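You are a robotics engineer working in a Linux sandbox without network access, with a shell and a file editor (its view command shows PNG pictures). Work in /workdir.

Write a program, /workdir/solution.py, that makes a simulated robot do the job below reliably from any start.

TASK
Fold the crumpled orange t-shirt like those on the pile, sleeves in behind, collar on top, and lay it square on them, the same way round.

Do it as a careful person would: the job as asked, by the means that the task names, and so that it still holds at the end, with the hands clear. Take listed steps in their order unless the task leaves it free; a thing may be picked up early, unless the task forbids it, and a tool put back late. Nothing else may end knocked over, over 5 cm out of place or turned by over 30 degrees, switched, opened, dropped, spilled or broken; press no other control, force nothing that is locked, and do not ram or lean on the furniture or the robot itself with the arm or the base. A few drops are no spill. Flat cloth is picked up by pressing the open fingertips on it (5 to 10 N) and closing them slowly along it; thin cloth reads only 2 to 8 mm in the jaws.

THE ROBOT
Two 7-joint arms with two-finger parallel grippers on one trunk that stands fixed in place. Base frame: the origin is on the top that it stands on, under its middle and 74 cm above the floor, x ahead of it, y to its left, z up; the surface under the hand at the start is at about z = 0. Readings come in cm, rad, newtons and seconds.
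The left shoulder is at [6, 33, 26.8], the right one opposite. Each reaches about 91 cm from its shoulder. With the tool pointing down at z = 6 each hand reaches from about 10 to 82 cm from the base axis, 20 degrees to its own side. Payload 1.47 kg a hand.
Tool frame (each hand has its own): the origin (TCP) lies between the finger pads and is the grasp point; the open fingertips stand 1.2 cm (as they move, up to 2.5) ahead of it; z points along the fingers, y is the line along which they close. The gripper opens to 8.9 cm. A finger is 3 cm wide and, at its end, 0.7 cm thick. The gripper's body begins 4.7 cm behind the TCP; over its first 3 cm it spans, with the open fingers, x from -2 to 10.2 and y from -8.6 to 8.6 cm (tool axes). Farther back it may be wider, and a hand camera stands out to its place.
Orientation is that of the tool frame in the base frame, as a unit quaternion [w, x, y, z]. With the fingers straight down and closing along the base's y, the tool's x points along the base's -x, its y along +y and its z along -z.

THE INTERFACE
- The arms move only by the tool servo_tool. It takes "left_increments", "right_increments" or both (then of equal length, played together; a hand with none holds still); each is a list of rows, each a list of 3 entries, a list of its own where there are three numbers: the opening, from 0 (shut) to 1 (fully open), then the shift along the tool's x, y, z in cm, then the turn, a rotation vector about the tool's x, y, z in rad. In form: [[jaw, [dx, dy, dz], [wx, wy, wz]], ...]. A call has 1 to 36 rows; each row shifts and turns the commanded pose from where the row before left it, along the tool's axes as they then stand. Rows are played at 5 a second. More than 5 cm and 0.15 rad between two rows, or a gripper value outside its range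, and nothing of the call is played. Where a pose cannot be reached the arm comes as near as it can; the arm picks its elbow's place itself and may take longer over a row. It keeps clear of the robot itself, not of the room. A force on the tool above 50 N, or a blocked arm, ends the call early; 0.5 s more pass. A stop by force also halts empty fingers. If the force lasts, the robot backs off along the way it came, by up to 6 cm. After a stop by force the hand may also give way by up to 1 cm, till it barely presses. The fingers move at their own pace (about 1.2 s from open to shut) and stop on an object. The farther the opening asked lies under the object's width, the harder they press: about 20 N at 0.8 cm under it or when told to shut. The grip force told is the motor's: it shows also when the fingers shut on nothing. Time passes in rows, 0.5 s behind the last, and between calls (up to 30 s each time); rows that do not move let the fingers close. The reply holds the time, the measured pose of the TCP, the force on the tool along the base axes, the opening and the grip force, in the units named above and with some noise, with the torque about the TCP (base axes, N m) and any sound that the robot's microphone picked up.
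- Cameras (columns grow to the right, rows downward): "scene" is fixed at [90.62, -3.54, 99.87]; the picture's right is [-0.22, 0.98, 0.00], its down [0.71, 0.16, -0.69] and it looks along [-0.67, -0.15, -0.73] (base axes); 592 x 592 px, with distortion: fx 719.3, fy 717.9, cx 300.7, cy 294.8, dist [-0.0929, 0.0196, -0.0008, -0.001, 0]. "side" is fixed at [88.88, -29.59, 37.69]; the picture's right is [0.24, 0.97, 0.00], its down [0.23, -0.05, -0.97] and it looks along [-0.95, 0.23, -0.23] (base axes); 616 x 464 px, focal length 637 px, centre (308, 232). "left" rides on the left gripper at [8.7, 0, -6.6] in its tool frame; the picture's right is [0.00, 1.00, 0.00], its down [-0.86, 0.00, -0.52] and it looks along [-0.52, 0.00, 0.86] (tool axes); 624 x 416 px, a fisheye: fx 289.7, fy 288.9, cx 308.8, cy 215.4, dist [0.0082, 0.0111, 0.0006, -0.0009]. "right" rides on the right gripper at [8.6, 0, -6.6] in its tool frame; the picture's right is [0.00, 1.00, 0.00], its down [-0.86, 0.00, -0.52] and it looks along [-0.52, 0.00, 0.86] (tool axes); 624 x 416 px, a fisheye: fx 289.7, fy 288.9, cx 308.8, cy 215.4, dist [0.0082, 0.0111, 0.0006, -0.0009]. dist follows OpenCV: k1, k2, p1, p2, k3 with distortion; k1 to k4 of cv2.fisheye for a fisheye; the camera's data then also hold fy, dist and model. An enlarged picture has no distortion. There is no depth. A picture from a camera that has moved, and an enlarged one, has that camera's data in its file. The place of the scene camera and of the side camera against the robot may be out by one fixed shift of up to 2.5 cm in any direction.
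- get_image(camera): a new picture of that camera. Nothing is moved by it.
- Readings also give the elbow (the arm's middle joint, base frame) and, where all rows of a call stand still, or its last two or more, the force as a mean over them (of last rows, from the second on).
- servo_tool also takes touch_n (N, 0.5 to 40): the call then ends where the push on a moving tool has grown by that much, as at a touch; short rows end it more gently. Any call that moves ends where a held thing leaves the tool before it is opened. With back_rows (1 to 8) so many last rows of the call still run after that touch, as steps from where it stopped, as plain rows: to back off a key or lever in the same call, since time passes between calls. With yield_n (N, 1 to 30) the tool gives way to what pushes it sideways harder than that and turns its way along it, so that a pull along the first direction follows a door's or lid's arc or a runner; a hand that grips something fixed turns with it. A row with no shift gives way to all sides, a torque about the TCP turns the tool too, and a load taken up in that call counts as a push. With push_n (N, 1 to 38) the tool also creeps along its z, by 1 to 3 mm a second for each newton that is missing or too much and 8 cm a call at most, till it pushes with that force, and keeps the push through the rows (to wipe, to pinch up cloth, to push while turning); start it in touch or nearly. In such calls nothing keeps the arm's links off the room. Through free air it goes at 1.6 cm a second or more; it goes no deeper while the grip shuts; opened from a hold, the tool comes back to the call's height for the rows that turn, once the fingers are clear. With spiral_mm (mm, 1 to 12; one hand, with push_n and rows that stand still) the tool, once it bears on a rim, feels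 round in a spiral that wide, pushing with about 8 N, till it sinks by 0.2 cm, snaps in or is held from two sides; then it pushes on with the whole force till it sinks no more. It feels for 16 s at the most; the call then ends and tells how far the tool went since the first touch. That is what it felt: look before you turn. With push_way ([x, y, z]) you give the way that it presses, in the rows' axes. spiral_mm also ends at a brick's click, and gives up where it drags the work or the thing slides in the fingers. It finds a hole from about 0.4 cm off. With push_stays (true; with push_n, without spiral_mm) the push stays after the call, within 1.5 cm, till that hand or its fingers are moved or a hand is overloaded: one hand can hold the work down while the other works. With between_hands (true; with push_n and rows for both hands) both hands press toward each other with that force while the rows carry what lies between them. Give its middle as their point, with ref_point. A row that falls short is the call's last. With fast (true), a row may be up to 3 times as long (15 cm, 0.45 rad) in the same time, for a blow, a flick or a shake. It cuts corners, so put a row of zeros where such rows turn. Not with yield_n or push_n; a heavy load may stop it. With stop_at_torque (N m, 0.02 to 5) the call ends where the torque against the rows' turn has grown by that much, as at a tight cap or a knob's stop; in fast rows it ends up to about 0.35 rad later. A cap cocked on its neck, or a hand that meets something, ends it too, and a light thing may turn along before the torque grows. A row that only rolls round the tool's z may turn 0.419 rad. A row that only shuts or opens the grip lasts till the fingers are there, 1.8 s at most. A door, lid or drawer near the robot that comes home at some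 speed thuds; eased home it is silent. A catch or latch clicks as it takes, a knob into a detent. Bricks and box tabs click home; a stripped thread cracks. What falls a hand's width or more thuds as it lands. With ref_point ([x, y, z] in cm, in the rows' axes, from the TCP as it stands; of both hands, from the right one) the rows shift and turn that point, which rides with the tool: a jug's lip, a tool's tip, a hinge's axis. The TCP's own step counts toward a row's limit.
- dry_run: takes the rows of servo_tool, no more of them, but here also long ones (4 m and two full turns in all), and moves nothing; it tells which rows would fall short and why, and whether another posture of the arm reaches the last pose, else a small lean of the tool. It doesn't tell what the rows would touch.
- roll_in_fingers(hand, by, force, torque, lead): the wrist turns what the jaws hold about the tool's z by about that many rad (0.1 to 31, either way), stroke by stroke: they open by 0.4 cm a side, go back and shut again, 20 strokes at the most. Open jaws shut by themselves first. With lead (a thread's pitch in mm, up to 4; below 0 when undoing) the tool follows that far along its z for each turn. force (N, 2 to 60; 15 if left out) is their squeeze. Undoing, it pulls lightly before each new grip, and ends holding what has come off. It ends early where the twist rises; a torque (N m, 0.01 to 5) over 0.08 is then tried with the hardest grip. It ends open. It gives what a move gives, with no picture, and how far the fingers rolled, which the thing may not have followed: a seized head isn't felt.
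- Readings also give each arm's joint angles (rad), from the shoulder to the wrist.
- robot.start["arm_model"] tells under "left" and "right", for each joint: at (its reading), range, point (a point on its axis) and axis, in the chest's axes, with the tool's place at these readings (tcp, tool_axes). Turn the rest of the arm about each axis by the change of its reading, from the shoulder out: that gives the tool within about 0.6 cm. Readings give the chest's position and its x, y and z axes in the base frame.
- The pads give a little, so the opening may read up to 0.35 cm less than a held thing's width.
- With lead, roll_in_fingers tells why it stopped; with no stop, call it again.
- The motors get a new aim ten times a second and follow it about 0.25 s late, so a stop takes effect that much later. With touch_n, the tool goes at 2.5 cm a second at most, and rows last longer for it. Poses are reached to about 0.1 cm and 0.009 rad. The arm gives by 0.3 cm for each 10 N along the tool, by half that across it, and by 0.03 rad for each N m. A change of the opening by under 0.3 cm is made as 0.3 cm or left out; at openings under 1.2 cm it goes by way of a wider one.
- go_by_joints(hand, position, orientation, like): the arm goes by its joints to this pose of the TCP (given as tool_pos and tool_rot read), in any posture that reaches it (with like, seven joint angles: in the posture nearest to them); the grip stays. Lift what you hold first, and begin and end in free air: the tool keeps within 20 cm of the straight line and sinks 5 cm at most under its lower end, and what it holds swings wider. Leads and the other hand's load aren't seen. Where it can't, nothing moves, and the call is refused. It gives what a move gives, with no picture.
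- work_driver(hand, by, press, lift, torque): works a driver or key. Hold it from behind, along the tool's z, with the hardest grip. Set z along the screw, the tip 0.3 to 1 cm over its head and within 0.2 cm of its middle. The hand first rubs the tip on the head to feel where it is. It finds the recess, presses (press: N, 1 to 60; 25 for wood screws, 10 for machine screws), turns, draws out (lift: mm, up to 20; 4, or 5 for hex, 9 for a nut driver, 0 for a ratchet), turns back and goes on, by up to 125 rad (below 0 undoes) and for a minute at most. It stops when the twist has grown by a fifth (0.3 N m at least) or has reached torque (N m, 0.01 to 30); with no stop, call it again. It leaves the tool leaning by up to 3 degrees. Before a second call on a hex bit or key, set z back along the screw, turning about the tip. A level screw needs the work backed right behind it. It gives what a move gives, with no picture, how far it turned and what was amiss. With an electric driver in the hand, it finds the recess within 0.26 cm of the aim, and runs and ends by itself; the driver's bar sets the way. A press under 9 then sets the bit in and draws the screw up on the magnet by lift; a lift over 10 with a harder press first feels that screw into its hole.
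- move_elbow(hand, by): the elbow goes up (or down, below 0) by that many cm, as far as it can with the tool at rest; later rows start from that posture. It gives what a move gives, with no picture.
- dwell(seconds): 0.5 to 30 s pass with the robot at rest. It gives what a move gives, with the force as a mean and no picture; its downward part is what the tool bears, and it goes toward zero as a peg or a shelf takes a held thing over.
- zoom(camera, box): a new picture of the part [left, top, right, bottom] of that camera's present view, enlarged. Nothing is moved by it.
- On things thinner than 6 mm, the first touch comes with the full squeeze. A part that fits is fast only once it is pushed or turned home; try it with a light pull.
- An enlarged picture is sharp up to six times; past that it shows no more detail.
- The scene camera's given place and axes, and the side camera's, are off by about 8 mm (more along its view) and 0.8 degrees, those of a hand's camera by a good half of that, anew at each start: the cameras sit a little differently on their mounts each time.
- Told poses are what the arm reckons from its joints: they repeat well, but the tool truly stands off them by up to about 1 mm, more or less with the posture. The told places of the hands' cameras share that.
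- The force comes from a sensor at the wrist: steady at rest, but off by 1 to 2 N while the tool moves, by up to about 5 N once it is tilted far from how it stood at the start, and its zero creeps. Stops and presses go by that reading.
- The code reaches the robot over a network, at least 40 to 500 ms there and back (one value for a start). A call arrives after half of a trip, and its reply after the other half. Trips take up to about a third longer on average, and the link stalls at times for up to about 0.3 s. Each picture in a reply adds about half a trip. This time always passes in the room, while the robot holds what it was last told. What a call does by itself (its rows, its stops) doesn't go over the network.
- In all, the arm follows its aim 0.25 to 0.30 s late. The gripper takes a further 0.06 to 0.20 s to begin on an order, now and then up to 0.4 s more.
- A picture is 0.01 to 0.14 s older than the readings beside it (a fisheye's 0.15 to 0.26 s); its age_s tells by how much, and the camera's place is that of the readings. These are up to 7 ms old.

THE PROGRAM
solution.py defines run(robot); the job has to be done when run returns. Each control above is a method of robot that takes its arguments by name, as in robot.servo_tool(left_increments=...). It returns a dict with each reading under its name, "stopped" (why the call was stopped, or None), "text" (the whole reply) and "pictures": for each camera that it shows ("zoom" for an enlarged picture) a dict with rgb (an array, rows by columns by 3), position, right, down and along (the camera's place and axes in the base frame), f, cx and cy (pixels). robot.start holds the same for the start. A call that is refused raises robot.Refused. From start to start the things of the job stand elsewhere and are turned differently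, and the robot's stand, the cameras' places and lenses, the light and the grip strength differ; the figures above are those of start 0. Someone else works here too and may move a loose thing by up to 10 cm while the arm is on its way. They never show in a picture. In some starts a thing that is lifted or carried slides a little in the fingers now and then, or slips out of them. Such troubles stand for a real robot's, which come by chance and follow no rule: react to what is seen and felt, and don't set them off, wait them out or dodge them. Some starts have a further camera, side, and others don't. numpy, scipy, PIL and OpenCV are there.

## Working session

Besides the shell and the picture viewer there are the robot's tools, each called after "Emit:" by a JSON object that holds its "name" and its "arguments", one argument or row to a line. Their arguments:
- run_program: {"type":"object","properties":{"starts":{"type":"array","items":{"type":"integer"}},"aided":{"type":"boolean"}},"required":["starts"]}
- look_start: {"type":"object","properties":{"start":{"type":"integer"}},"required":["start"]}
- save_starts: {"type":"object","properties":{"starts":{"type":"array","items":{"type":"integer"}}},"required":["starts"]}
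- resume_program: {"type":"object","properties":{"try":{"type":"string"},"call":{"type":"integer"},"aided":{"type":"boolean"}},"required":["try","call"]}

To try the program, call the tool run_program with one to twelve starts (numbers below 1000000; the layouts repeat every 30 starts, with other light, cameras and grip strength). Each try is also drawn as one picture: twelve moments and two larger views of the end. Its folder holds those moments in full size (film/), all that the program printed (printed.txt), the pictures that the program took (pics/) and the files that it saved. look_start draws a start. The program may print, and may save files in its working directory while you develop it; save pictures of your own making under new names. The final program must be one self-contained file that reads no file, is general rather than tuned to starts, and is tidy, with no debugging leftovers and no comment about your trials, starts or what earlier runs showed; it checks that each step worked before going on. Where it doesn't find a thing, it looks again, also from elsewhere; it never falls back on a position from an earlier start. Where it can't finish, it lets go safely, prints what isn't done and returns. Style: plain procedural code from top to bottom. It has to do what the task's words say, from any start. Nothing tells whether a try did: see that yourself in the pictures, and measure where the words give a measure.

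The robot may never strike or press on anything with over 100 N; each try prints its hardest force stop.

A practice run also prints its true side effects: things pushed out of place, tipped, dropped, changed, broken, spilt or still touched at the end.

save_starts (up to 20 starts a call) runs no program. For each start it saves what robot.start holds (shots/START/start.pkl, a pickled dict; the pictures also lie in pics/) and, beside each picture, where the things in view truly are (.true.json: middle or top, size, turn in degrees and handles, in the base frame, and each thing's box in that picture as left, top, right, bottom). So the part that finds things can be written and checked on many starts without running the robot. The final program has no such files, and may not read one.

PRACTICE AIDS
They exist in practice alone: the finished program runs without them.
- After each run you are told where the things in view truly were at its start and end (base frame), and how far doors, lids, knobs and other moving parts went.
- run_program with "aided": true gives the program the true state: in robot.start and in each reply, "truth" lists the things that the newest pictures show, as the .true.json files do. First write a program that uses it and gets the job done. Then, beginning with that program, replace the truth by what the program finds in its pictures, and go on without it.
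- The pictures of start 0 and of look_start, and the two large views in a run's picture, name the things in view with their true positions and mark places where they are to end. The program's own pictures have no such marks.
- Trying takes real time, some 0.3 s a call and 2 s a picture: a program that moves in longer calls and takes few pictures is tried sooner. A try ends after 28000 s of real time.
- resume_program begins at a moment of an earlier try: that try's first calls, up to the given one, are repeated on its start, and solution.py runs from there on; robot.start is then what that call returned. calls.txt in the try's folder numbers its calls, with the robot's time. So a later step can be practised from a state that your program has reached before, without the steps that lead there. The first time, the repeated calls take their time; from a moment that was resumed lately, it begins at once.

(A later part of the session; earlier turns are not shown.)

```bash
cd /workdir; cat dev/p4_steps.py
```

```text
def begin(robot):
    """Notes the robot's state and turns the hands toward the table, well back from anything ahead."""
    W.update(robot=robot, now=robot.start, walls=[-18, 200], things=np.array([[200, 0, 0, 1.0]]))
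    W.update(held=[], lifts=0, missed=[], turned=None, hem_holds=0, stage="open", home=None)
    W["jaw"] = {hand: min(1.0, robot.start[hand + "_finger_gap"] / FULL_OPENING) for hand in HANDS}
    learn_arms(robot.start)
    move({"left": changed(pose_of("left"), xy=(36, 16), z=33, jaw=1),
          "right": changed(pose_of("right"), xy=(36, min(-22, pose_of("right")[1])), z=33, jaw=1)}, step=9, fast=True)
    move({hand: changed(pose_of(hand), yaw=LOOK[hand][3]) for hand in HANDS}, step=14, turn=24, fast=True)


def note_things(pile, clutter):
    """Keeps the pile and the clutter in mind, as obstacles and as the bounds of the room for folding."""
    W["pile"], W["clutter"] = pile, clutter
    stack = [np.r_[pile["middle"] + a * pile["along"] + b * normal(pile["along"]), 0, pile["top"]]
             for a in (-8, 0, 8) for b in (-7, 0, 7)]
    W["things"] = np.array(stack + [np.r_[place, z, 3.5] for place in clutter for z in (4, 11)])
    y, radius = W["things"][:, 1], W["things"][:, 3] + 0.5 + 0.3 * W["things"][:, 2]
    W["span"] = (y + radius)[y < 0].max(initial=-45), (y - radius)[y > 0].min(initial=45)


def survey():
    """Finds the end of the table, the clutter and the pile. False if there is no pile to be seen."""
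    views = [top_view(picture, 0.5) for picture in look()]
    W["end"], W["board"] = find_table_end(views)
    W["walls"] = [-200, W["end"]] if W["board"] else [-18, 200]
    log("end", W["end"], W["board"])  #DEV
    cloth = np.any([orange(view) & seen for view, seen in views], 0) & (PLACES[..., 0] < W["end"] - 1)
    places = sorted((PLACES[part].mean(0) for part in blobs(cloth, 40)), key=lambda place: -abs(place[1]))
    for place in places + [np.array(spot, float) for spot in ((30, 38), (30, -38), (5, -58), (5, 58))]:
        pile = look_at_pile(place)
        if pile and np.linalg.norm(pile["middle"] - place) > 9:
            pile = look_at_pile(pile["middle"])
        if pile:
            note_things(dict(pile, **pile["rough"], top=pile["top"] + 1), find_clutter(views))
            return True
        go_look()
    return False


def middle_for(width):
    """The y nearest to the robot's middle at which something that wide lies clear of the pile and the clutter."""
    low, high = W["span"][0] + width / 2, W["span"][1] - width / 2
    return min(max(0, low), high) if W["pile"]["middle"][1] > 0 else max(min(0, high), low)


def out_of_bounds(place):
    """How far a place lies past where the fingers can press on the table."""
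    return max(0.0, place[0] - W["end"] + (3.0 if W["board"] else 1.0))


def draw_out(spots, height=0.3):
    """Lifts the shirt by one of the spots (cost, place, way) so that it hangs free, and lays it out lengthwise."""
    log("OP draw_out")  #DEV
    x, low, high = min(W["end"] - 15, 37), max(W["span"][0] + 6, -38), min(W["span"][1] - 5, 17)
    tries = []
    for cost, place, way in spots:
        for hand, start, end in (("right", high, low), ("left", low + 10, high)):
            for k, turn in enumerate((0, 45, -45, 90)):
                grip = dict(grip_round(place, heading(bearing(way) + turn), 5), height=height)
                stations = [[*(place + 4 * unit([x - place[0], 0])), 12 + 5 * height, 0, 0, 0], [x, start, 56, 0, 0, 0],
                            [x - 1, (start + end) / 2, 28, 0, 0, 0], [x - 2, end, 2, 0, 0, 0]]
                tries.append((cost + 0.2 * k + 2 * (hand == "left"), {hand: grip}, {hand: stations}))
    chosen = best_plan(tries)
    if chosen:
        if pinch(chosen) and carry(chosen, 0, 2) and carry(chosen, 2):
            W.update(held=[pose_of(hand)[:2] for hand in chosen["grips"]], lifts=W["lifts"] + 1)
        let_go(dict.fromkeys(chosen["grips"], (0, 0)))
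    return chosen is not None


def level_stations(path, width, turn=0.0):
    """Stations for two level hands `width` apart, whose middle follows a path of (x, y, z, turn, wanted lean x)."""
    return {hand: [[*((x, y) + SIDE[hand] * width / 2 * heading(90 + angle)), z, turn + angle, lean, 0]
                   for x, y, z, angle, lean in path] for hand in HANDS}


def lifting_try(cost, grips, top, onward=()):
    """A try at lifting the cloth by two grips, which turn about their middle till they are level at the top.

    The grips are also to suit the path that is to follow from there."""
    left, right = (grips[hand]["end"] for hand in HANDS)
    turn, width = (90 - bearing(left - right) + 180) % 360 - 180, 0.96 * np.linalg.norm(left - right) - 1
    path = [(*((left + right) / 2 * (1 - share) + share * np.array(top[:2])), height * top[2], (turned - 1) * turn, 0)
            for share, turned, height in ((0.12, 0.08, 0.25), (0.55, 0.55, 0.65))]
    path.append((*top, 0, -15 if top[0] > 30 else 15))
    return cost + max(abs(turn) - 100, 0) / 8, grips, level_stations(path + list(onward), width, turn)


def hang_up(chosen):
    """Lifts the cloth and draws the hands apart until it is taut. Gives their distance, or None without a hold."""
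    if not (pinch(chosen) and carry(chosen, 0, 3)):
        let_go(dict.fromkeys(HANDS, (0, 0)))
        return None
    step = np.array([0, (54 - pose_of("left")[1] + pose_of("right")[1]) / 2, 0, 0, 0, 0, 0])
    if not W["slipped"] and step[1] > 0:
        move({hand: pose_of(hand) + SIDE[hand] * step for hand in HANDS}, step=0.5, touch_n=2.5)
    log("stretched", pose_of("left")[1] - pose_of("right")[1], truth_now())  #DEV
    return pose_of("left")[1] - pose_of("right")[1]


def lay_down(routes, wipe=(0, 0), **pace):
    move(routes, **pace)
    W["held"] = [pose_of(hand)[:2] for hand in HANDS]
    let_go(dict.fromkeys(HANDS, wipe))


def lay_short(width):
    """Lays down what hangs between the hands so that its lower part lies flat, and all of it within reach."""
    y = middle_for(width + 4)
    near = max(16, 6 + np.sqrt(max(20 ** 2 - max(33 - abs(y) - width / 2, 0) ** 2, 0)))
    far = min(W["end"] - 4.5, near + 33)
    path = [(far, y, 35, 0, -15), (near + 3, y, 38 - far + near, 0, 0), (near, y, 2, 0, 10)]
    lay_down(plan_on(level_stations(path, width - 1.2))["routes"])


def from_last_hold(corners):
    """How far each corner lies from where the hands let go last."""
    held = np.linspace(W["held"][0], W["held"][-1], 30)
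    return [np.linalg.norm(held - tip, axis=1).min() for tip, _, _ in corners]


def hang_by_corners(corners):
    """Hangs the shirt by a corner that was held last and the one that hung lowest, and lays it down again.

    After a hold by the hem it takes both far corners instead, so that the hem hangs free and unfolds."""
    log("OP corners")  #DEV
    away, tries = from_last_hold(corners), []
    for i, (a, a_inward, a_share) in enumerate(corners):
        for k, (b, b_inward, b_share) in enumerate(corners):
            apart, (near, far) = np.linalg.norm(a - b), sorted((away[i], away[k]))
            worth = (near / 2 if W["hem_holds"] else far - near / 2) + 0.35 * apart - 40 * (a_share + b_share)
            top = (min(W["end"] - 6, 46), middle_for(apart + 4), 47)
            for turn in (0, 45, -45) if apart > 18 else ():
                way = heading(bearing(a - b) + 90 + turn)
                grips = {"left": grip_round(a + 2.6 * a_inward, way, 4.5), "right": grip_round(b + 2.6 * b_inward, way, 4.5)}
                tries.append(lifting_try(abs(turn) / 60 - worth, grips, top))
    chosen = best_plan(tries)
    width = chosen and hang_up(chosen)
    if width:
        lay_short(width)
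    return chosen is not None


def hem_grips(cloth, left, right, opening, height=0.0, margin=0.5):
    """Ways to pinch a hem just inside its two corners, square to it or aslant, as (cost, grips)."""
    along, grips = way_into(cloth, left, right), {}
    for hand, corner in zip(HANDS, (left, right)):
        out = SIDE[hand] * unit(left - right)
        inside = corner + 4 * along - 4 * out
        place = inside + (min(edge_along(cloth["depth"], inside, out), 6) - 1.9) * out
        edge = place - min(edge_along(cloth["depth"], place, -along), 7) * along
        farther = out_of_bounds(edge + margin * along) / max(-along[0], 0.2)
        if value_at(cloth["depth"], [inside])[0] < 0.3 or farther > 3.5:
            return []
        grips[hand] = grip_at(edge, along, opening, height, margin + farther)
    inward = np.sign(normal(along) @ (right - left))
    return [(slant / 30, {hand: swivelled(grips[hand], SIDE[hand] * inward * slant) for hand in HANDS})
            for slant in (0, 30, 55)]


def collar_side():
    """The sign of x toward which the flat shirt's collar has to lie: it is turned over on its way to the pile."""
    return -np.sign(W["pile"]["along"][0])


def long_path():
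    """The path of the hem's middle that lays the whole shirt out, with its collar to that side."""
    y, far = middle_for(SLEEVE_SPAN), min(W["end"] + (-3.3 if W["board"] else 4), 56)
    if collar_side() > 0:
        top, hem = np.array([far, y]), np.array([P["hem x"], 0.3 * y])
    else:
        hem = np.array([np.clip(W["end"] - 6.5, 49, 56), y])
        top = np.array([max(hem[0] - 45, P["top x"]), y])
    angle = bearing(collar_side() * (top - hem))
    return [(*top, P["top z"], angle, -15 * collar_side()), (*(0.36 * top + 0.64 * hem), 16.5, angle, 0), (*hem, P["hem z"], angle, 0)]


def print_shows():
    """Whether the hands' cameras see white on the shirt's chest, which lies on the table already."""
    left, right = (pose_of(hand)[:2] for hand in HANDS)
    along = collar_side() * normal(unit(right - left))
    chest = {"middle": (left + right) / 2 + 15.5 * along, "along": along, "width": 14, "length": 12}
    cells, areas = (beyond_box(chest, PLACES) < 0) & (PLACES[..., 0] < W["end"] - 1.2), []
    for hand in HANDS:
        view, seen = top_view(take_picture(hand), 0.5)
        keep("face", show(view * seen[..., None])[100:350, 175:465])  #DEV
        white = (view[..., 2] > 0.6 * view[..., 0]) & (view[..., 0] > 0.55)
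        areas.append((white & seen & cells).sum() * CELL ** 2)
    log("face", areas, truth_now())  #DEV
    return max(areas) > 4


def sideways_path(sign, turn):
    """The path that turns the hem and puts it down toward +y or -y, with the shirt beside it."""
    x, y = min(W["end"] - (7 if W["board"] else 4), 49) - 16, 4 * sign - 2
    return [(x + 4, 0, 40, 0, 0), (x + 2, y - 7 * sign, 47, turn / 2, 0), (x, y - 13 * sign, 40, turn, 0),
            (x, y - 12 * sign, 14, turn, 0), (x, y, 2, turn, 0)]


def turn_about(width, side):
    """Puts the hem down sideways, so that the hands can change corners. False if there is no room for that.

    `side` is the sign of x toward which the shirt lay from its hem when it was gripped, as the hands stand now."""
    plans = [dict(plan_on(level_stations(sideways_path(sign, -90 * sign * side), width - 1.2)), sign=sign) for sign in (1, -1)]
    chosen = min(plans, key=lambda each: each["cost"] - 0.5 * each["sign"])
    if chosen["room"] > 0.3:
        log("OP turn about")  #DEV
        lay_down(chosen["routes"])
        out, ahead = unit(W["held"][1] - W["held"][0]), np.array([0, chosen["sign"]])
        W["turned"] = (W["held"][1] + 2 * out + ahead, W["held"][0] - 2 * out + ahead)
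    return chosen["room"] > 0.3


def lying_side(grips):
    """The sign of x toward which the cloth lies from two grips on its hem, once they are turned level."""
    return np.sign(grips["left"]["way"] @ normal(grips["right"]["end"] - grips["left"]["end"]))


def hang_by_hem(cloth, pairs):
    """Hangs the shirt by its hem, at one of the pairs (cost, left corner, right corner), and lays it out on its front.

    Where that would bring the print on top, it is put down for the hands to change corners instead."""
    log("OP hem", len(pairs))  #DEV
    path, tries = long_path(), []
    top = (min(path[0][0], W["end"] - 1), path[0][1], 50)
    front_up, back_up = cloth["print"] > 60, cloth["print"] < 6 and cloth["area"] > 1250
    for cost, left, right in pairs:
        for more, grips in hem_grips(cloth, left, right, P["hem"]):
            side = lying_side(grips)
            if front_up if side == collar_side() else back_up:
                tries += [lifting_try(cost + more + 4, grips, (36, 0, 50), sideways_path(sign, -90 * sign * side)[1:3])
                          for sign in (1, -1)]
            else:
                tries.append(lifting_try(cost + more, grips, top, path[1:]))
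    chosen = best_plan(tries)
    width = chosen and hang_up(chosen)
    if width and (W["slipped"] or abs(width - 32) > 3.5):
        lay_short(width)
        W["hem_holds"] = 0
    elif width:
        W["hem_holds"] += 1
        side = lying_side(chosen["grips"])
        if not ((front_up if side == collar_side() else back_up) and turn_about(width, side)):
            routes = plan_on(level_stations(path, width - 0.6))["routes"]
            move({hand: routes[hand][:2] for hand in HANDS}, step=4)
            if not (print_shows() and turn_about(width, side)):
                lay_down({hand: routes[hand][2:] for hand in HANDS}, step=3)
    return chosen is not None


def open_further(cloth, corners, hems):
    """Takes the next step toward a shirt that lies flat on its front."""
    turned, W["turned"] = W["turned"], None
    if turned and hang_by_hem(cloth, [(0, *turned)]):
        return
    if hems:
        _, a, b = hems[0]
        laid_well = np.linalg.norm(a - b) > 30.5 and W["hem_holds"] < (4 if cloth["print"] > 60 else 3)
        if (laid_well or not W["hem_holds"]) and hang_by_hem(cloth, [(0, a, b), (0, b, a)]):
            return
    corners = [corner for corner in corners if not out_of_bounds(corner[0] + 2 * corner[1])]
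    drawn = box_of(cloth["mask"])["length"] > (44 if W["lifts"] < 2 else 32)
    if not (W["held"] and drawn and hang_by_corners(corners)):
        away = from_last_hold(corners) if W["held"] else [3 * np.linalg.norm(tip - cloth["middle"]) for tip, _, _ in corners]
        draw_out([(24 * share - far, tip + 3.2 * inward, inward) for (tip, inward, share), far in zip(corners, away)]
                 + [(10, cloth["middle"], np.array([1.0, 0]))])
    W["hem_holds"] = 0


def fold(holds, line, way):
    """Folds the cloth over a line, given by a place on it and the way across it, by one of the holds (cost, grips)."""
    tries, drop = [], P["drop"]
    for cost, grips in holds:
        stations = {}
        for hand, grip in grips.items():
            reach = (line - grip["end"]) @ way - grip["short"]
            stations[hand] = [[*(grip["end"] + ahead * reach * way), 0.6 * drop + up * reach, ahead / 2 * grip["roll"], *(ahead / 2 * P["lean"] * way)]
                              for ahead, up in ((0.25, 0.55), (0.9, 0.8), (1.6, 0.55))]
            stations[hand].append([*(grip["end"] + (2 * reach - 0.4 * drop) * way), drop, grip["roll"], *(P["lean"] * way)])
        tries.append((cost, grips, stations))
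< truncated lines 284-308 >
...ts[np.argmax(points @ (across + 0.1 * along))]
    sleeve = tip - 4 * across - 0.8 * along
    sleeve = sleeve + edge_along(cloth["depth"], sleeve, across) * across
    hem = shirt["hem"] + (shirt["half"] - 4) * across + 4 * along
    hem = hem - (edge_along(cloth["depth"], hem, -along) - 2.0) * along
    hem = hem + edge_along(cloth["depth"], hem, across) * across
    if P["kind"] == "edge":
        grips = [dict(grip_at(place, -across, opening, 0, P["margin"]), short=0, roll=0, wipe=-P["wipe"] * across)
                 for place, opening in ((sleeve, P["sleeve"]), (hem, P["corner"]))]
    else:
        grips = [dict(grip_round(sleeve - P["sleeve inset"] * across, along, P["sleeve"]), short=P["short"], roll=0, wipe=-P["wipe"] * across),
                 dict(grip_at(hem - 2 * along - P["corner inset"] * across, along, P["corner"]), short=P["short"], roll=0, wipe=-P["wipe"] * (across + P["hem wipe"] * along))]
    holds = [(0, dict(zip(hands, grips))) for hands in (HANDS[::sign], HANDS[::-sign])]
    return fold(holds, shirt["hem"] + at_hem * across, -sign * normal(unit(shirt["length"] * along + (at_collar - at_hem) * across)))


def first_fold(cloth, shirt):
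    """How far from the middle the left side's fold runs at the hem and at the collar; None unless it is neat."""
    across, along = normal(shirt["along"]), shirt["along"]
    shirt["hem"] = shirt["hem"] + (extent(cloth, shirt["hem"], along) - shirt["length"]) * along
    shirt["hem"] = shirt["hem"] - (np.median(side_edges(cloth, shirt, -1, BODY_ROWS)) - shirt["half"]) * across
    rows = np.arange(3, shirt["length"] - 5, 2)
    edges = side_edges(cloth, shirt, 1, rows)
    line = np.polyfit(rows, edges, 1)
    ends = np.polyval(line, [0, shirt["length"]])
    log("  first fold", ends.round(1), edges.round(1).tolist(), side_edges(cloth, shirt, -1, BODY_ROWS).round(1).tolist())  #DEV
    straight = np.abs(np.polyval(line, rows) - edges).max() < 1.3 * P["lax"]
    return ends if straight and np.abs(ends - P["lines"] - 0.4).max() < 2.5 * P["lax"] else None


def rolling_tries(cloth, middle, way, path, opening, height, cost):
    """Tries at gripping both edges of folded cloth level with a place, and turning it over from there along a way.

    The hands roll by half a turn meanwhile, so that the end beyond them lands flat. Each row of the path holds
    x, y and z, the turn of the way, the share of the roll, and the hands' leans outward and backward."""
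    outs = {hand: SIDE[hand] * np.sign(way[0]) * normal(way) for hand in HANDS}
    edges = {hand: middle + edge_along(cloth["depth"], middle, outs[hand]) * outs[hand] for hand in HANDS}
    half = np.linalg.norm(edges["left"] - edges["right"]) / 2 - opening - P["scoop margin"] + 0.6 + P["taut"] / 2
    tries = []
    for slants, upright in (((0, 0), 0), ((0, 0), 0.35), ((1, 0), 0), ((0, 1), 0), ((1, 1), 0), ((1, 1), 0.35)):
        grips, stations = {}, {}
        for hand, slant in zip(HANDS, P["slant"] * np.array(slants)):
            sign = SIDE[hand] * np.sign(way[0])
            grips[hand] = scoop_at(edges[hand], -outs[hand], opening, height, sign * slant)
            stations[hand] = []
            for x, y, z, turn, share, outward, backward in path:
                out, ahead = heading(bearing(outs[hand]) + turn), heading(bearing(way) + turn)
                stations[hand].append([*((x, y) + half * out), z, turn + share * sign * (180 - slant),
                                       *((1 - upright) * outward * out - backward * ahead)])
        tries.append((cost + 2 * sum(slants) + 5 * upright + 5 * max(out_of_bounds(edge) for edge in edges.values()), grips, stations))
    return tries


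def release_sides(wipe):
    """Lets go of both edges and strokes them outward, with the lower fingers kept off what lies beneath."""
    out = unit((pose_of("left") - pose_of("right"))[:2])
    slope = max(abs(tool_turn(hand).apply([0, 1, 0])[2]) for hand in HANDS)
    let_go({hand: wipe * SIDE[hand] * out for hand in HANDS}, P["release"] * FULL_OPENING / 2 * slope)


def middle_across(cloth, place, way):
    """The middle between the cloth's edges, level with a place."""
    left, right = (edge_along(cloth["depth"], place, sign * normal(way)) for sign in (1, -1))
    return place + (left - right) / 2 * normal(way)


def fold_in_half(cloth, strip):
    """Folds the strip's hem half onto its collar half."""
    way, tries = strip["along"], []
    crease = middle_across(cloth, strip["middle"] + (strip["length"] / 2 - P["packet length"]) * way, way)
    shoulders = middle_across(cloth, crease + 15 * way, way)
    to_hem = min(edge_along(cloth["depth"], crease + k * normal(way), -way) for k in (6, -6))
    for spare in P["half back"]:
        reach = to_hem - spare
        start = middle_across(cloth, crease - reach * way, way)
        end = crease + (reach - P["loss"]) * unit(shoulders - crease)
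        path = [(*((1 - ahead) * start + ahead * end), z, 0, share, P["half lean"], P["half hang"] * (ahead > 0.6))
                for ahead, z, share in ((0.12, 0.55 * reach + 1, 0.15), (0.45, 0.8 * reach + 1, 0.5),
                                        (0.8, 0.55 * reach + 2, 0.9), (1, P["half drop"], 1))]
        tries += rolling_tries(cloth, start, way, path, P["half"], 0.3, spare)
    chosen = best_plan(tries)
    if chosen:
        if pinch(chosen):
            carry(chosen, 0, step=3)
            log("laid", truth_now())  #DEV
        release_sides(P["half wipe"])
        W["hem half"] = to_hem - P["loss"]
    return chosen is not None


def put_on_pile(cloth, packet):
    """Takes the folded shirt by its sides, near one end, and turns it over onto the pile. False if it isn't taken."""
    pile, sign = W["pile"], P["grip end"] or collar_side()
    way, onward = -sign * packet["along"], sign * pile["along"]
    free = min(W["hem half"] - P["hem spare"], packet["length"] - P["collar spare"]) if sign > 0 else packet["length"] - P["crease spare"]
    start = middle_across(cloth, packet["middle"] + (packet["length"] / 2 - free) * way, way)
    turn, level = (bearing(onward) - bearing(way) + 180) % 360 - 180, pile["top"]
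    end = pile["middle"] + (free - packet["length"] / 2 + P["shift"]) * onward
    over, high = end - (free + P["over"]) * onward, level + free + 6
    log("  free %.1f of %.1f" % (free, packet["length"]), "turn", turn)  #DEV
    lean = P["pile lean"]
    path = [(*(start + 0.2 * free * way), 0.55 * free + 1, 0, 0.15, 30, 0), (*(start + 0.75 * free * way), free + 1, 0, 0.45, lean, 0),
            (*(start + 0.9 * free * way), high, 0, 0.5, lean, 0), (max(over[0], 28), 0.5 * (start[1] + over[1]), high, turn / 2, 0.5, lean, 0),
            (*over, high - 2, turn, 0.5, lean, 0), (*over, level + free + 1.5, turn, 0.55, lean, 0),
            (*(end - 0.8 * free * onward), level + 0.82 * free + 1.5, turn, 0.7, lean, 10),
            (*(end - 0.35 * free * onward), level + 0.45 * free + 2.5, turn, 0.95, lean, P["pile hang"]),
            (*end, level + 4, turn, 1, lean, P["pile hang"])]
    chosen = best_plan(rolling_tries(cloth, start, way, path, P["scoop"], 1.3, 0))
    if chosen is None:
        return False
    log("  rolls", [(chosen["routes"][hand][-1, 3] - chosen["routes"][hand][3, 3]).round() for hand in HANDS], [chosen["routes"][hand][-1, 4:6].round() for hand in HANDS])  #DEV
    held = pinch(chosen)
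    if held and carry(chosen, 0, 5, step=3.5) and not W["slipped"]:
        log("over pile", truth_now())  #DEV
        if carry(chosen, 5, step=2.5):
            move({hand: raised(pose_of(hand), -P["sink"]) for hand in HANDS}, step=0.5, touch_n=2)
            log("on pile", truth_now())  #DEV
    elif held:
        move({hand: chosen["routes"][hand][6:2:-1] for hand in HANDS}, step=3)
    release_sides(P["packet wipe"])
    return held


def place_in_reach(pile):
    """Where a pile that lies beside one arm has to be for the other arm to reach it too; None if it does already."""
    x, y = pile["middle"]
    return None if abs(y) < 46 and x > 24 else np.array([max(x, min(31, W["end"] - 25)), np.clip(y, -P["pile y"], P["pile y"])])


def push_pile(goal, axis):
    """Pushes the pile by its lowest shirt, with two open fingers, till it stands level with a goal and square to it."""
    pile = W["pile"]
    hand, other = HANDS if pile["middle"][1] > 0 else HANDS[::-1]
    way = max((heading(bearing(goal["along"]) + turn) for turn in (0, 90, 180, 270)),
              key=lambda each: each[axis] * (goal["middle"] - pile["middle"])[axis])
    shift = (goal["middle"] - pile["middle"]) @ way * way
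    if shift @ way < 1.5:
        return True
    touch = pile["middle"] - (1.7 + pile["length" if abs(way @ pile["along"]) > 0.7 else "width"] / 2) * way
    touch[1] += 1.5 * SIDE[hand] * (axis == 0)  # leaves the wrist more room beside its own shoulder
    options, tilt = [], np.zeros((1, 7, 7))
    tilt[0, 1:, 4:6] = 4 * way
    for yaw in bearing(way) % 180 + np.array([-180, 0, 180, 360]):
        down = np.r_[touch - 2.5 * way, 0.3, yaw, -P["push lean"] * way, 0.9]
        clear = changed(down, xy=touch + shift - 2 * way)
        route = [changed((pose_of(hand) + down) / 2, z=28), raised(down, 14), down, changed(down, xy=touch),
                 changed(down, xy=touch + shift), clear, raised(clear, 13)]
        options.append((route, np.concatenate([leeway(FREE, LEANING, *[FIXED] * 4, LEANING), tilt]),
                        abs(yaw - pose_of(hand)[3]) / 200))
    note_things(dict(pile, top=-9), W["clutter"])
    chosen = choose({hand: options, other: aside_routes(other, 7)})
    log("  plan slide %.1f" % chosen["room"], chosen["explain"], chosen["routes"][hand][2].round())  #DEV
    routes = chosen["routes"]
    pushed = chosen["room"] > 0 and move({each: routes[each][:2] for each in HANDS}, step=9, turn=18, fast=True)
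    if pushed:
        move({hand: raised(routes[hand][2], 6)})
        move({hand: raised(routes[hand][2], -2)}, step=0.5, touch_n=3)
        height = pose_of(hand)[2] + 0.4
        pushed = height < 1.2 and move({hand: [changed(pose, z=height) for pose in routes[hand][2:5]]}, step=1.2)
        move({hand: pose_of(hand) + routes[hand][5:] - routes[hand][4]})
    note_things(dict(pile, middle=pile["middle"] + pushed * shift), W["clutter"])
    return pushed


def find_pile_again():
    """Measures the pile anew where it was last. False if it isn't there."""
    pile = look_at_pile(W["pile"]["middle"])
    if pile:
        note_things(pile, W["clutter"])
    return pile is not None


def slide_pile(goal, axes):
    """Slides the pile to a place, first along one of the base's axes and then along the other."""
    for axis in axes:
        for _ in range(3):
            pushed = push_pile(goal, axis)
            find_pile_again()
            if pushed:
                break


def lies_neatly(top, pile):
    """Whether the top of the pile, as measured with the shirt on it, is a neat new layer that lies square on the old."""
    if top is None:
        return False
    axes = np.array([pile["along"], normal(pile["along"])])
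    growth = np.array([top["length"] - pile["length"], top["width"] - pile["width"]])
    edges = np.abs(axes @ (top["middle"] - pile["middle"])) + growth / 2
    mark = np.abs(axes @ (top["mark"] - pile["mark"]))
    log("  neat? growth", growth.round(1), "edges", edges.round(1), "mark", mark.round(1), "fill %.2f rise %.1f turn %.0f" % (top["fill"], top["top"] - pile["top"], np.degrees(np.arccos(min(1, top["along"] @ pile["along"])))))  #DEV
    return (growth.max() < 2.9 and edges.max() < 2.5 and mark[0] < 3 and mark[1] < 2 and top["fill"] > 0.86
            and top["along"] @ pile["along"] > 0.985 and top["top"] > pile["top"] + 0.6)


def put_away(cloth, packet):
    """Lays the folded shirt on the pile, and takes it off again unless it lies there neatly. True if it does."""
    pile = W["pile"]
    if not put_on_pile(cloth, packet):
        return False
    go_look()
    top = look_at_pile(pile["middle"])
    log("placed", truth_now())  #DEV
    if lies_neatly(top, pile):
        W["pile"] = dict(pile, top=top["top"])
        return True
    if P.get("keep", 0): return True  #DEV
    go_look()
    W["stage"] = "open"
    draw_out([(k, pile["middle"] + (5 - 4 * k) * pile["along"], pile["along"]) for k in range(3)], pile["top"] + 2)
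    return False


def fits(box, width, length):
    return abs(box["width"] - width) < 2.2 * P["lax"] and abs(box["length"] - length) < 2.2 * P["lax"] and box["fill"] > 0.85


def next_step(cloth):
    """Checks what the last step has left, and takes the step that follows from it. True once the shirt is put away."""
    stage, shirt = W["stage"], W.get("shirt")
    box = box_of(cloth["mask"], shirt and shirt["along"])
    if stage == "halved" and (fits(box, FOLDED[0], P["packet length"]) or P.get("force") and box["length"] < 30) and len(W["missed"]) < 5:
        find_pile_again()
        near = place_in_reach(W["pile"])
        if near is not None:
            W["home"] = W["home"] or W["pile"]
            slide_pile(dict(W["home"], middle=near), (0, 1))
        views = [top_view(picture, 1.2) for picture in look()]
        cloth = find_cloth(views)
        return cloth is not None and put_away(cloth, box_of(cloth["mask"], shirt["along"]))
    if stage in ("both sides", "halved") and fits(box, FOLDED[0], shirt["length"] + 1) and fold_in_half(cloth, box):
        W["stage"] = "halved"
        return False
    ends = first_fold(cloth, shirt) if stage in ("one side", "both sides") and box["width"] > 26 else None
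    if ends is not None:
        at_hem, at_collar = np.clip(2 * np.array(P["lines"]) + 0.4 - ends, np.array(P["lines"]) - 1, np.array(P["lines"]) + 1)
        if fold_side(cloth, shirt, -1, at_hem, at_collar):
            W["stage"] = "both sides"
            return False
    W["stage"], corners = "open", find_corners(cloth)
    hems = find_hems(cloth, corners)
    W["shirt"] = measure_flat(cloth, *hems[0][1:]) if hems and cloth["print"] < 6 else None
    if (W["shirt"] and W["shirt"]["along"][0] * collar_side() > 0.93
            and fold_side(cloth, W["shirt"], 1, *P["lines"])):
        W.update(stage="one side", held=[], lifts=0, hem_holds=0)
    else:
        if W["step"] > P["steps"] - 5: return True  #DEV
        open_further(cloth, corners, hems)
    return False


def run(robot):
    if not dev_setup(robot):  #DEV
      begin(Counting(robot))
      if not survey():
        print("Not done: the pile of folded shirts was not found.")
        return
    for W["step"] in range(P["steps"]):
        views = [top_view(picture, 0.5) for picture in look()]
        cloth = find_cloth(views)
        dev_look(views, cloth)  #DEV
        if W["stage"] == P.get("stop"): return  #DEV
        if cloth and next_step(cloth):
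            break
    if W["home"]:
        x, y = W["home"]["middle"]
        slide_pile(dict(W["home"], middle=np.array([x, np.sign(y) * max(abs(y), min(abs(y) + 2.5, 55))])), (1, 0))
    go_look()
```

```bash
cd /workdir; sed -n 222,262p dev/p4_steps.py; cat dev/ex.py dev/state.py dev/sum.py dev/rows.py dev/bk.py dev/tr.py dev/synth.py; ls runs | tail -30
```

```text
def hang_by_hem(cloth, pairs):
    """Hangs the shirt by its hem, at one of the pairs (cost, left corner, right corner), and lays it out on its front.

    Where that would bring the print on top, it is put down for the hands to change corners instead."""
    log("OP hem", len(pairs))  #DEV
    path, tries = long_path(), []
    top = (min(path[0][0], W["end"] - 1), path[0][1], 50)
    front_up, back_up = cloth["print"] > 60, cloth["print"] < 6 and cloth["area"] > 1250
    for cost, left, right in pairs:
        for more, grips in hem_grips(cloth, left, right, P["hem"]):
            side = lying_side(grips)
            if front_up if side == collar_side() else back_up:
                tries += [lifting_try(cost + more + 4, grips, (36, 0, 50), sideways_path(sign, -90 * sign * side)[1:3])
                          for sign in (1, -1)]
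            else:
                tries.append(lifting_try(cost + more, grips, top, path[1:]))
    chosen = best_plan(tries)
    width = chosen and hang_up(chosen)
    if width and (W["slipped"] or abs(width - 32) > 3.5):
        lay_short(width)
        W["hem_holds"] = 0
    elif width:
        W["hem_holds"] += 1
        side = lying_side(chosen["grips"])
        if not ((front_up if side == collar_side() else back_up) and turn_about(width, side)):
            routes = plan_on(level_stations(path, width - 0.6))["routes"]
            move({hand: routes[hand][:2] for hand in HANDS}, step=4)
            if not (print_shows() and turn_about(width, side)):
                lay_down({hand: routes[hand][2:] for hand in HANDS}, step=3)
    return chosen is not None


def open_further(cloth, corners, hems):
    """Takes the next step toward a shirt that lies flat on its front."""
    turned, W["turned"] = W["turned"], None
    if turned and hang_by_hem(cloth, [(0, *turned)]):
        return
    if hems:
        _, a, b = hems[0]
        laid_well = np.linalg.norm(a - b) > 30.5 and W["hem_holds"] < (4 if cloth["print"] > 60 else 3)
        if (laid_well or not W["hem_holds"]) and hang_by_hem(cloth, [(0, a, b), (0, b, a)]):
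"""ex.py RUN...: every look of resumed runs, enlarged (both cameras averaged no), plus pile -> dev/a.png; prints truth"""
import sys,glob,cv2,numpy as np,re,os
sys.path.insert(0,'/workdir/dev'); from big import view; from cam import load
rows=[]; S=float(os.environ.get('S',0.14))
for r in sys.argv[1:]:
  for d in sorted(glob.glob('/workdir/runs/'+r+'_*')):
    L=open(d+'/log.txt').read()
    allp=[(f,load(f)) for f in sorted(glob.glob(d+'/pics/*_left.png')+glob.glob(d+'/pics/*_right.png')) if '/000_' not in f]
    ps=[p for f,p in allp if 'left' in f[-9:] and abs(p['position'][1]-15)<2 and p['position'][2]>50 and abs(p['position'][0]-30)<2]
    n=len(re.findall(r'LOOK \d+',L)); ims=[view(p,1.5,3,59,-25,21,S) for p in ps[int(os.environ.get('FROM',1)):n]]
    if 'on pile' in L:
        pl=re.findall(r"\] pile \{'middle': (\[[^\]]*\])",L.split('on pile')[0]); c=np.array(eval(pl[-1]))
        last=max(i for i,(f,p) in enumerate(allp) if p is ps[-1])
        after=[p for f,p in allp[last+2:]]
        for p in after[:2]: ims.append(view(p,6,c[0]-20,c[0]+20,c[1]-18,c[1]+18,S*40/56))
    if not ims: continue
    im=np.hstack([i[:int(56/S)-1] for i in ims]); cv2.putText(im,d.split('/')[-1],(30,30),0,.6,(255,0,0),2); rows.append(im)
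    os.system("python3 /workdir/dev/tr.py %s all | sed 's/np.float64//g; s/array//g' | cut -c1-170"%r)
w=max(r.shape[1] for r in rows)
cv2.imwrite('/workdir/dev/a.png',np.vstack([np.pad(r,((0,0),(0,w-r.shape[1]),(0,0))) for r in rows]))
"""state.py TRY LOOKNO 'dict(...)' -> variants.py with the state at that look; prints the call to resume from."""
import sys,pickle,base64,numpy as np
d=f'/workdir/runs/{sys.argv[1]}'; W=pickle.load(open(f'{d}/state{int(sys.argv[2]):02d}.pkl','rb'))
W['call']-=2
open('/workdir/dev/variants.py','w').write("STATE = %r\nRESUME = %r\n"%(base64.b64encode(pickle.dumps(W,protocol=2)),eval(sys.argv[3]) if len(sys.argv)>3 else {}))
L=open(d+'/calls.txt').read().split('\n'); print('call',W['call'],W['stage'],[l for l in L if l and abs(int(l.split()[0])-W['call'])<3])
import sys,re,glob,ast,numpy as np
run=sys.argv[1]; starts=sys.argv[2:]
def tr(l):
    m=re.search(r"\{'own_corners.*\}",l)
    if not m: return ""
    t=ast.literal_eval(m.group(0))
    return " ".join("%s(%d,%d,%d)"%(n,*np.round(c)) for n,c in zip(["H0","H1","S1","S0"],t['own_corners']))+" N(%d,%d,%d)"%tuple(np.round(t['neck']))
for d in sorted(glob.glob('/workdir/runs/%s_start*'%run),key=lambda s:int(s.split('start')[1].split('_')[0])):
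    s=d.split('start')[1]
    if starts and s not in starts: continue
    print("==",s,end='')
    for l in open(d+'/log.txt'):
        b=l[l.index(']')+2:].rstrip() if ']' in l else ''
        if b.startswith('LOOK'):
            m=re.search(r"LOOK (\d+) (\w+) area (\d+) print (\d+)",l)
            print("\n L%s %s a%s p%s"%m.groups(),tr(l),end='')
        elif b.startswith('OP'): print(' >'+b[3:],end='')
        elif b.startswith('stretched'): print(" w%.1f"%float(b.split()[1]),end='')
        elif b.startswith('face'): print(' face',[int(float(x)) for x in re.findall(r'\(([\d.]+)\)',b.split(']')[0])],end='')
        elif b.startswith('  hems'): print(' hem',re.findall(r'\(np.float64\(([\d.]+)\), \[',b)[:1],end='')
        elif '!!' in l and 'changed by as much' not in l: print(" !!"+b.split('!!')[1][:60],end='')
    print()
"""One row of kept pictures per try: rows.py RUN scale [starts...]"""
import sys,glob,cv2,numpy as np
run=sys.argv[1]; sc=float(sys.argv[2]); only=[int(a) for a in sys.argv[3:]]; rows=[]
num=lambda d:int(d.split('start')[-1].split('_')[0])
for d in sorted(glob.glob(f'/workdir/runs/{run}_*'),key=num):
    if only and num(d) not in only: continue
    fs=sorted(glob.glob(d+'/v*.png')); fs=[f for f in fs if 'face' not in f]
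    ps=[f for f in fs if 'pile' in f]; fs=[f for f in fs if f not in ps]+(ps[-1:] if len(ps)>1 and fs and ps[-1]>fs[-1] else [])
    ims=[]
    for f in fs:
        im=cv2.imread(f); im=cv2.copyMakeBorder(im,0,250-im.shape[0],0,290-im.shape[1],0)[:,15:275]
        im=cv2.resize(im,None,fx=sc,fy=sc,interpolation=cv2.INTER_AREA); cv2.putText(im,'%d %s'%(num(d),f.split('/')[-1][1:-4]),(2,11),0,0.42,(255,0,0),1); ims.append(im)
    n=int(2000/(260*sc))
    rows+=[np.hstack(ims[i:i+n]) for i in range(0,len(ims),n)]
w=max(r.shape[1] for r in rows)
cv2.imwrite('/workdir/dev/a.png',np.vstack([cv2.copyMakeBorder(r,0,0,0,w-r.shape[1],0) for r in rows]))
"""bk.py RUN [starts]: enlarged flat, one side, strip, halved and pile pictures -> dev/a.png"""
import sys,glob,cv2,numpy as np,json,re,os
sys.path.insert(0,'/workdir/dev'); from big import view; from cam import load
rows=[]; S=float(os.environ.get('S',0.16)); FROM=int(os.environ.get('FROM',0))
num=lambda d:int(d.split('start')[-1].split('_')[0])
for d in sorted(glob.glob('/workdir/runs/'+sys.argv[1]+'*'),key=num):
    if sys.argv[2:] and str(num(d)) not in sys.argv[2:]: continue
    L=open(d+'/log.txt').read(); st=re.findall(r'LOOK \d+ (\w+) area',L)
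    if 'one_side' not in st: continue
    allp=[(f,load(f)) for f in sorted(glob.glob(d+'/pics/*_left.png')+glob.glob(d+'/pics/*_right.png')) if '/000_' not in f]
    ps=[p for f,p in allp if 'left' in f[-9:] and abs(p['position'][1]-15)<2 and p['position'][2]>50 and abs(p['position'][0]-30)<2][1:]
    k=len(st)-1-st[::-1].index('one_side'); idx=list(range(k-1,min(len(st),k+3)))[FROM:]
    ims=[view(ps[i],1.2,3,59,*((-29,27) if i-k<0 else (-29,20) if i-k<1 else (-20,16)),S) for i in idx]
    if 'on pile' in L:
        pl=re.findall(r"\] pile \{'middle': (\[[^\]]*\])",L.split('on pile')[0]); c=np.array(eval(pl[-1]))
        last=max(i for i,(f,p) in enumerate(allp) if p is ps[-1])
        after=[p for f,p in allp[last+2:]]
        for p in after[:1]: ims.append(view(p,6,c[0]-28,c[0]+28,c[1]-20,c[1]+20,S))
        if c[1]<0 and after[2:]:
            c=json.load(open('/workdir/dev/piles.json'))[str(num(d)%30)] or [4.3,-55]
            ims.append(view(after[-1],6,c[0]-28,c[0]+28,c[1]-22,c[1]+18,S))
    im=np.hstack([i[:int(56/S)-1] for i in ims]); cv2.putText(im,str(num(d)),(40,40),0,.8,(255,0,0),2); rows.append(im)
w=max(r.shape[1] for r in rows)
cv2.imwrite('/workdir/dev/a.png',np.vstack([np.pad(r,((0,0),(0,w-r.shape[1]),(0,0))) for r in rows]))
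import sys,re,glob,ast,numpy as np
for d in sorted(glob.glob('/workdir/runs/%s_start*'%sys.argv[1])):
    s=d.split('start')[1]
    if sys.argv[2:] and sys.argv[2]!="all" and s not in sys.argv[2:]: continue
    L=open(d+'/log.txt').read().split('\n'); ks=[i for i,l in enumerate(L) if 'LOOK' in l]
    one=[i for i in ks if 'one_side' in L[i]]
    first=ks[max(ks.index(one[-1])-1,0)] if one and sys.argv[2:3]!=["all"] else ks[0]+1
    print('==',s)
    for l in L[first:]:
        m=re.search(r"\{'own_corners.*\}",l)
        if m:
            t=ast.literal_eval(m.group(0)); c=np.array(t['own_corners']); b=l[l.index(']')+2:]
            w=re.search(r"'width': ([\d.]+), 'length': ([\d.]+), 'fill': ([\d.]+)",l)
            print('  %-22s'%' '.join(b.split('{')[0].split()[:3]),'H',c[0].round(1),c[1].round(1),'apart %.1f'%np.linalg.norm(c[0]-c[1]),'N',t['neck'],'top',t['top_z'],w.groups() if w else '', re.findall(r'call \d+',l))
        elif 'neat?' in l or 'rolls' in l or 'free ' in l or ('!!' in l and 'changed by as much' not in l): print('     ',l[l.index(']')+2:][:150])
import sys,os,time,numpy as np,cv2
sys.path.insert(0,'/workdir/dev'); import fake
os.makedirs('/tmp/f',exist_ok=True); os.chdir('/tmp/f')
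LAY={'A32':(0,50.8,False,(30.7,32.1),None),'A42':(13,50.8,False,(30.7,42.1),None),'B53':(5,53.7,True,(4.3,-57.1),(17.5,26.75)),'B58':(4,58.3,True,(9.3,-52.1),(22.7,30.5)),'B63':(6,63.6,True,(14.3,-57.1),(28.5,25.5)),'B63b':(19,63.6,True,(14.3,-52.1),(28.7,31.7))}
def layout(sid):
    s=sid%30; return 'B53' if s in(5,12) else 'B58' if s in (4,11,17,22) else 'B63' if s in (6,9,18,19,20,25) else 'A42' if s in (13,14,15,16,24,26,29) else 'A32'
def setup(name,quiet=False):
    G=fake.load(); W=G['W']; sid,end,board,pile,bk=LAY[name]
    G['log']=(lambda *a: print('     ',*a) if (str(a[0]).startswith(('  plan','  back','  pile','  fi','OP','  rolls')) and not quiet and not (str(a[0]).startswith(('  back','  plan rel','  plan carry')) and float(a[0].split()[-1])>1.5)) else None); G["keep"]=lambda *a:None; W["kept"]=0; G['truth_now']=lambda:''
    r=fake.Fake(G,sid); G['begin'](r); W['end']=end; W['board']=board; W['walls']=[-200,end] if board else [-18,200]; W['step']=0
    cl=np.mgrid[bk[0]+3:47:6j,bk[1]+3:41:3j].reshape(2,-1).T if bk else np.zeros((0,2))
    G['note_things']({'middle':np.array(pile),'along':np.array([1.,0])*(1 if board else -1),'width':20.8,'length':23,'top':4.1},cl)
    G['P'].update(eval(os.environ.get('PP','{}')))
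    G['go_look'](); return G,W,r
def cloth(G,poly):
    v=np.ones(G['MAP_SHAPE']+(3,),np.float32)
    cv2.fillPoly(v,[np.round((np.array(poly)-G['MAP_FROM'])/G['CELL'])[:,::-1].astype(np.int32)],(1,.48,.25))
    return G['find_cloth']([(v,np.ones(G['MAP_SHAPE'],bool))]*2)
H=[(16.4,1),(16.4,27.3),(19.5,26.2),(24.3,34.7),(15.2,41),(5.9,45.2)]
def shape(G,origin,along,left,right,v0=1):
    side=lambda f:H if not f else [(9.9,v0),(10.5,43),(5.9,45.2)]
    pts=side(left)+[(0,43.9)]+[(-u,v) for u,v in side(right)[::-1]]
    return cloth(G,np.array(origin)+np.array(pts)@np.array([G['normal'](along),along],float))
if __name__=='__main__':
  for name in sys.argv[2:] or LAY:
    G,W,r=setup(name); print(name,W['span']); what=sys.argv[1]
    def t(label,f):
        t0=time.time(); a=W['now']['time']; r.worst=0; r.q6=9; r.sw=0; ok=f(); G['go_look'](); print('  ',label,ok,W['stage'],'cpu %.1f sim %.1f miss %.1f q6 %.2f q3 %.1f'%(time.time()-t0,W['now']['time']-a,r.worst,r.q6,r.sw))
    path=G['long_path'](); al=G['collar_side']()*G['heading'](path[2][3]); o=np.array(path[2][:2])-3.0*al
    print('  hem',o.round(1),'along',al.round(2))
    G['look_at_pile']=lambda p:None
    if 'f' in what:
        for k,c in enumerate((shape(G,o,al,0,0),shape(G,o,al,1,0),shape(G,o,al,1,1))): t('fold%d'%k,lambda:G['next_step'](c))
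    if 'h' in what:
        for sl in (0,3):
            c=shape(G,o+sl*al,al,1,1); t('half%d'%sl,lambda:G['fold_in_half'](c,G['box_of'](c['mask'],al)))
    if 'p' in what:
        home=W['pile']; goal=G['place_in_reach'](W['pile']); print(goal)
        if goal is not None:
            if 's' in what: t('out',lambda:G['slide_pile'](dict(home,middle=goal),(0,1))); print(W['pile']['middle'])
            else: G['note_things'](dict(home,middle=goal),W['clutter'])
        W['hem half']=20.4
        for sl in (-2,2):
            c=shape(G,o+sl*al,al,1,1,22.4); t('place%d'%sl,lambda:G['put_on_pile'](c,G['box_of'](c['mask'],al)))
        if goal is not None and 's' in what: t('back',lambda:G['slide_pile'](home,(1,0))); print(W['pile']['middle'])
        if 'o' in what:
            pile=W['pile']; t('off',lambda:G['draw_out']([(k, pile["middle"] + (5 - 4 * k) * pile["along"], pile["along"]) for k in range(3)], pile["top"] + 2))
    def hem(c,show):
        G['print_shows']=lambda:show; W['stage']='open'; W['hem_holds']=0
        k=G['find_corners'](c); return G['open_further'](c,k,G['find_hems'](c,k))
    if 'r' in what: t('relay',lambda:hem(shape(G,o,al,0,0),False))
    if 't' in what:
        y=G['middle_for'](54); e=min(W['end']-3,50)
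        T=cloth(G,[(e,y-16.5),(e,y+16.5),(27,y+16.5),(23,y+26),(18,y+16),(18,y-16),(23,y-26),(27,y-16.5)])
        t('T',lambda:hem(T,False))
        for c0 in (T,shape(G,o,al,0,0)):
            c0=dict(c0,area=1200)
            t('turn',lambda:hem(c0,True))
            if not W['turned']: print('NO TURN'); continue
            a,b=W['turned']; s=np.sign(a[1]+b[1])
            c=cloth(G,[a,b,b+[0,-22*s],a+[0,-22*s]]); t('repick',lambda:hem(c,False))
026_start27
027_start27
028_start27
029_start0
029_start11
029_start13
029_start15
029_start19
029_start2
029_start31
029_start33
029_start34
029_start36
029_start44
029_start5
030_start0
030_start12
030_start13
030_start15
030_start17
030_start2
030_start3
030_start4
030_start6
030_start7
030_start8
030_start9
031_start15
032_start15
033_start15
```

```bash
cd /workdir; grep -n "def fold(" -A 30 dev/p4_steps.py | sed -n 9,32p; python3 dev/ex.py 033; cat dev/big.py
```

```text
281-                              for ahead, up in ((0.25, 0.55), (0.9, 0.8), (1.6, 0.55))]
282-            stations[hand].append([*(grip["end"] + (2 * reach - 0.4 * drop) * way), drop, grip["roll"], *(P["lean"] * way)])
283-        tries.append((cost, grips, stations))
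284-    chosen = best_plan(tries)
285-    if chosen:
286-        if pinch(chosen):
287-            carry(chosen, 0, step=3)
288-            log("laid", truth_now())  #DEV
289-        if P.get("stroke"):
290-            length, z, jaw = P["stroke"]
291-            here = {hand: pose_of(hand) for hand in HANDS}
292-            flat = {hand: here[hand][4:6] - (here[hand][4:6] @ way) * way for hand in HANDS}
293-            move({hand: [changed(here[hand], xy=here[hand][:2] + 0.3 * way, z=z + 0.6, jaw=jaw, lean=(here[hand][4:6] + flat[hand]) / 2),
294-                         changed(here[hand], xy=here[hand][:2] + 0.8 * way, z=z, jaw=jaw, lean=flat[hand]),
295-                         changed(here[hand], xy=here[hand][:2] + length * way, z=z, jaw=jaw, lean=flat[hand])] for hand in HANDS}, step=1.5)
296-            log("stroked", truth_now())  #DEV
297-            let_go({hand: 0.5 * way for hand in HANDS})
298-        else:
299-          let_go({hand: grip["wipe"] for hand, grip in chosen["grips"].items()})
300-    return chosen is not None
301-
302-
303-def fold_side(cloth, shirt, sign, at_hem, at_collar):
== 15
  laid                   H [  5.3 -17.2   0.1] [6.7 5.4 2.1] apart 22.7 N [49.7, -2.0, 0.2] top 3.2  []
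  LOOK 2 one_side        H [  5.3 -17.2   0.2] [7.3 5.1 3. ] apart 22.6 N [49.7, -4.2, 0.2] top 4.0 ('30.21', '46.08', '0.84') ['call 94']
  laid                   H [11.1 -5.6  2.3] [7.3 4.9 3. ] apart 11.2 N [49.6, -4.3, 0.2] top 4.3  []
  LOOK 3 both_sides      H [10.7 -4.5  2. ] [7.8 8.  2.9] apart 12.9 N [49.5, -3.0, 0.2] top 4.0 ('19.33', '45.65', '0.93') ['call 105']
  laid                   H [42.4 -8.9  1.6] [48.4  9.2  1.4] apart 19.1 N [49.6, -3.0, 0.2] top 4.6  []
  LOOK 4 halved          H [41.9 -9.6  2.2] [48.6  9.7  0.8] apart 20.5 N [49.6, -3.0, 0.2] top 4.8 ('21.84', '23.22', '0.86') ['call 115']
        free 16.8 of 22.8 turn 7.907165527343722
        rolls [(-171.0), (188.0)] [([25., 32.]), ([ 17., -37.])]
  over pile              H [43.  31.7 24.2] [44.8 48.  24.8] apart 16.4 N [48.6, 42.2, 23.8] top 28.1  []
  on pile                H [27.6 33.3  7. ] [23.2 48.6  7.4] apart 15.9 N [20.7, 41.8, 5.2] top 9.2  []
  placed                 H [26.7 30.5  6. ] [23.1 54.1  6.8] apart 23.9 N [20.6, 42.0, 4.9] top 8.6  []
        neat? growth [-1.2  3.2] edges [0.  1.8] mark [0.2 0.5] fill 0.82 rise 3.5 turn 0
"""big.py TRY n1 n2 ... : enlarged top views of hand pictures (numbers in pics/) -> dev/a.png"""
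import sys,glob,cv2,numpy as np
sys.path.insert(0,'/workdir/dev'); from cam import load
def view(p,h,x0,x1,y0,y1,res=0.1):
    X,Y=np.meshgrid(np.arange(x0,x1,res),np.arange(y0,y1,res),indexing='ij')
    o=np.dstack([X,Y,np.full(X.shape,h)])-p['position']; x,y,z=o@p['right'],o@p['down'],o@p['along']
    r=np.hypot(x,y)+1e-9; a=np.arctan2(r,z); s=a*np.polyval(np.r_[p['dist'][::-1],1],a*a)/r
    im=cv2.remap(np.ascontiguousarray(p['rgb']),(p['cx']+p['f']*x*s).astype('f'),(p['cy']+p['fy']*y*s).astype('f'),cv2.INTER_CUBIC)[:,:,::-1].copy()
    for v in range(int(np.ceil(x0/10))*10,int(x1),10): cv2.putText(im,'-%d'%v,(0,int((v-x0)/res)+4),0,.4,(255,0,0))
    for v in range(int(np.ceil(y0/10))*10,int(y1),10): cv2.putText(im,'|%d'%v,(int((v-y0)/res),10),0,.4,(255,0,0))
    return im
if __name__=='__main__':
    d='/workdir/runs/'+sys.argv[1]
    cv2.imwrite('/workdir/dev/a.png',np.hstack([view(load(glob.glob(f'{d}/pics/{int(n):03d}_*.png')[0]),1.5,4,58,-28,18) for n in sys.argv[2:]]))
```

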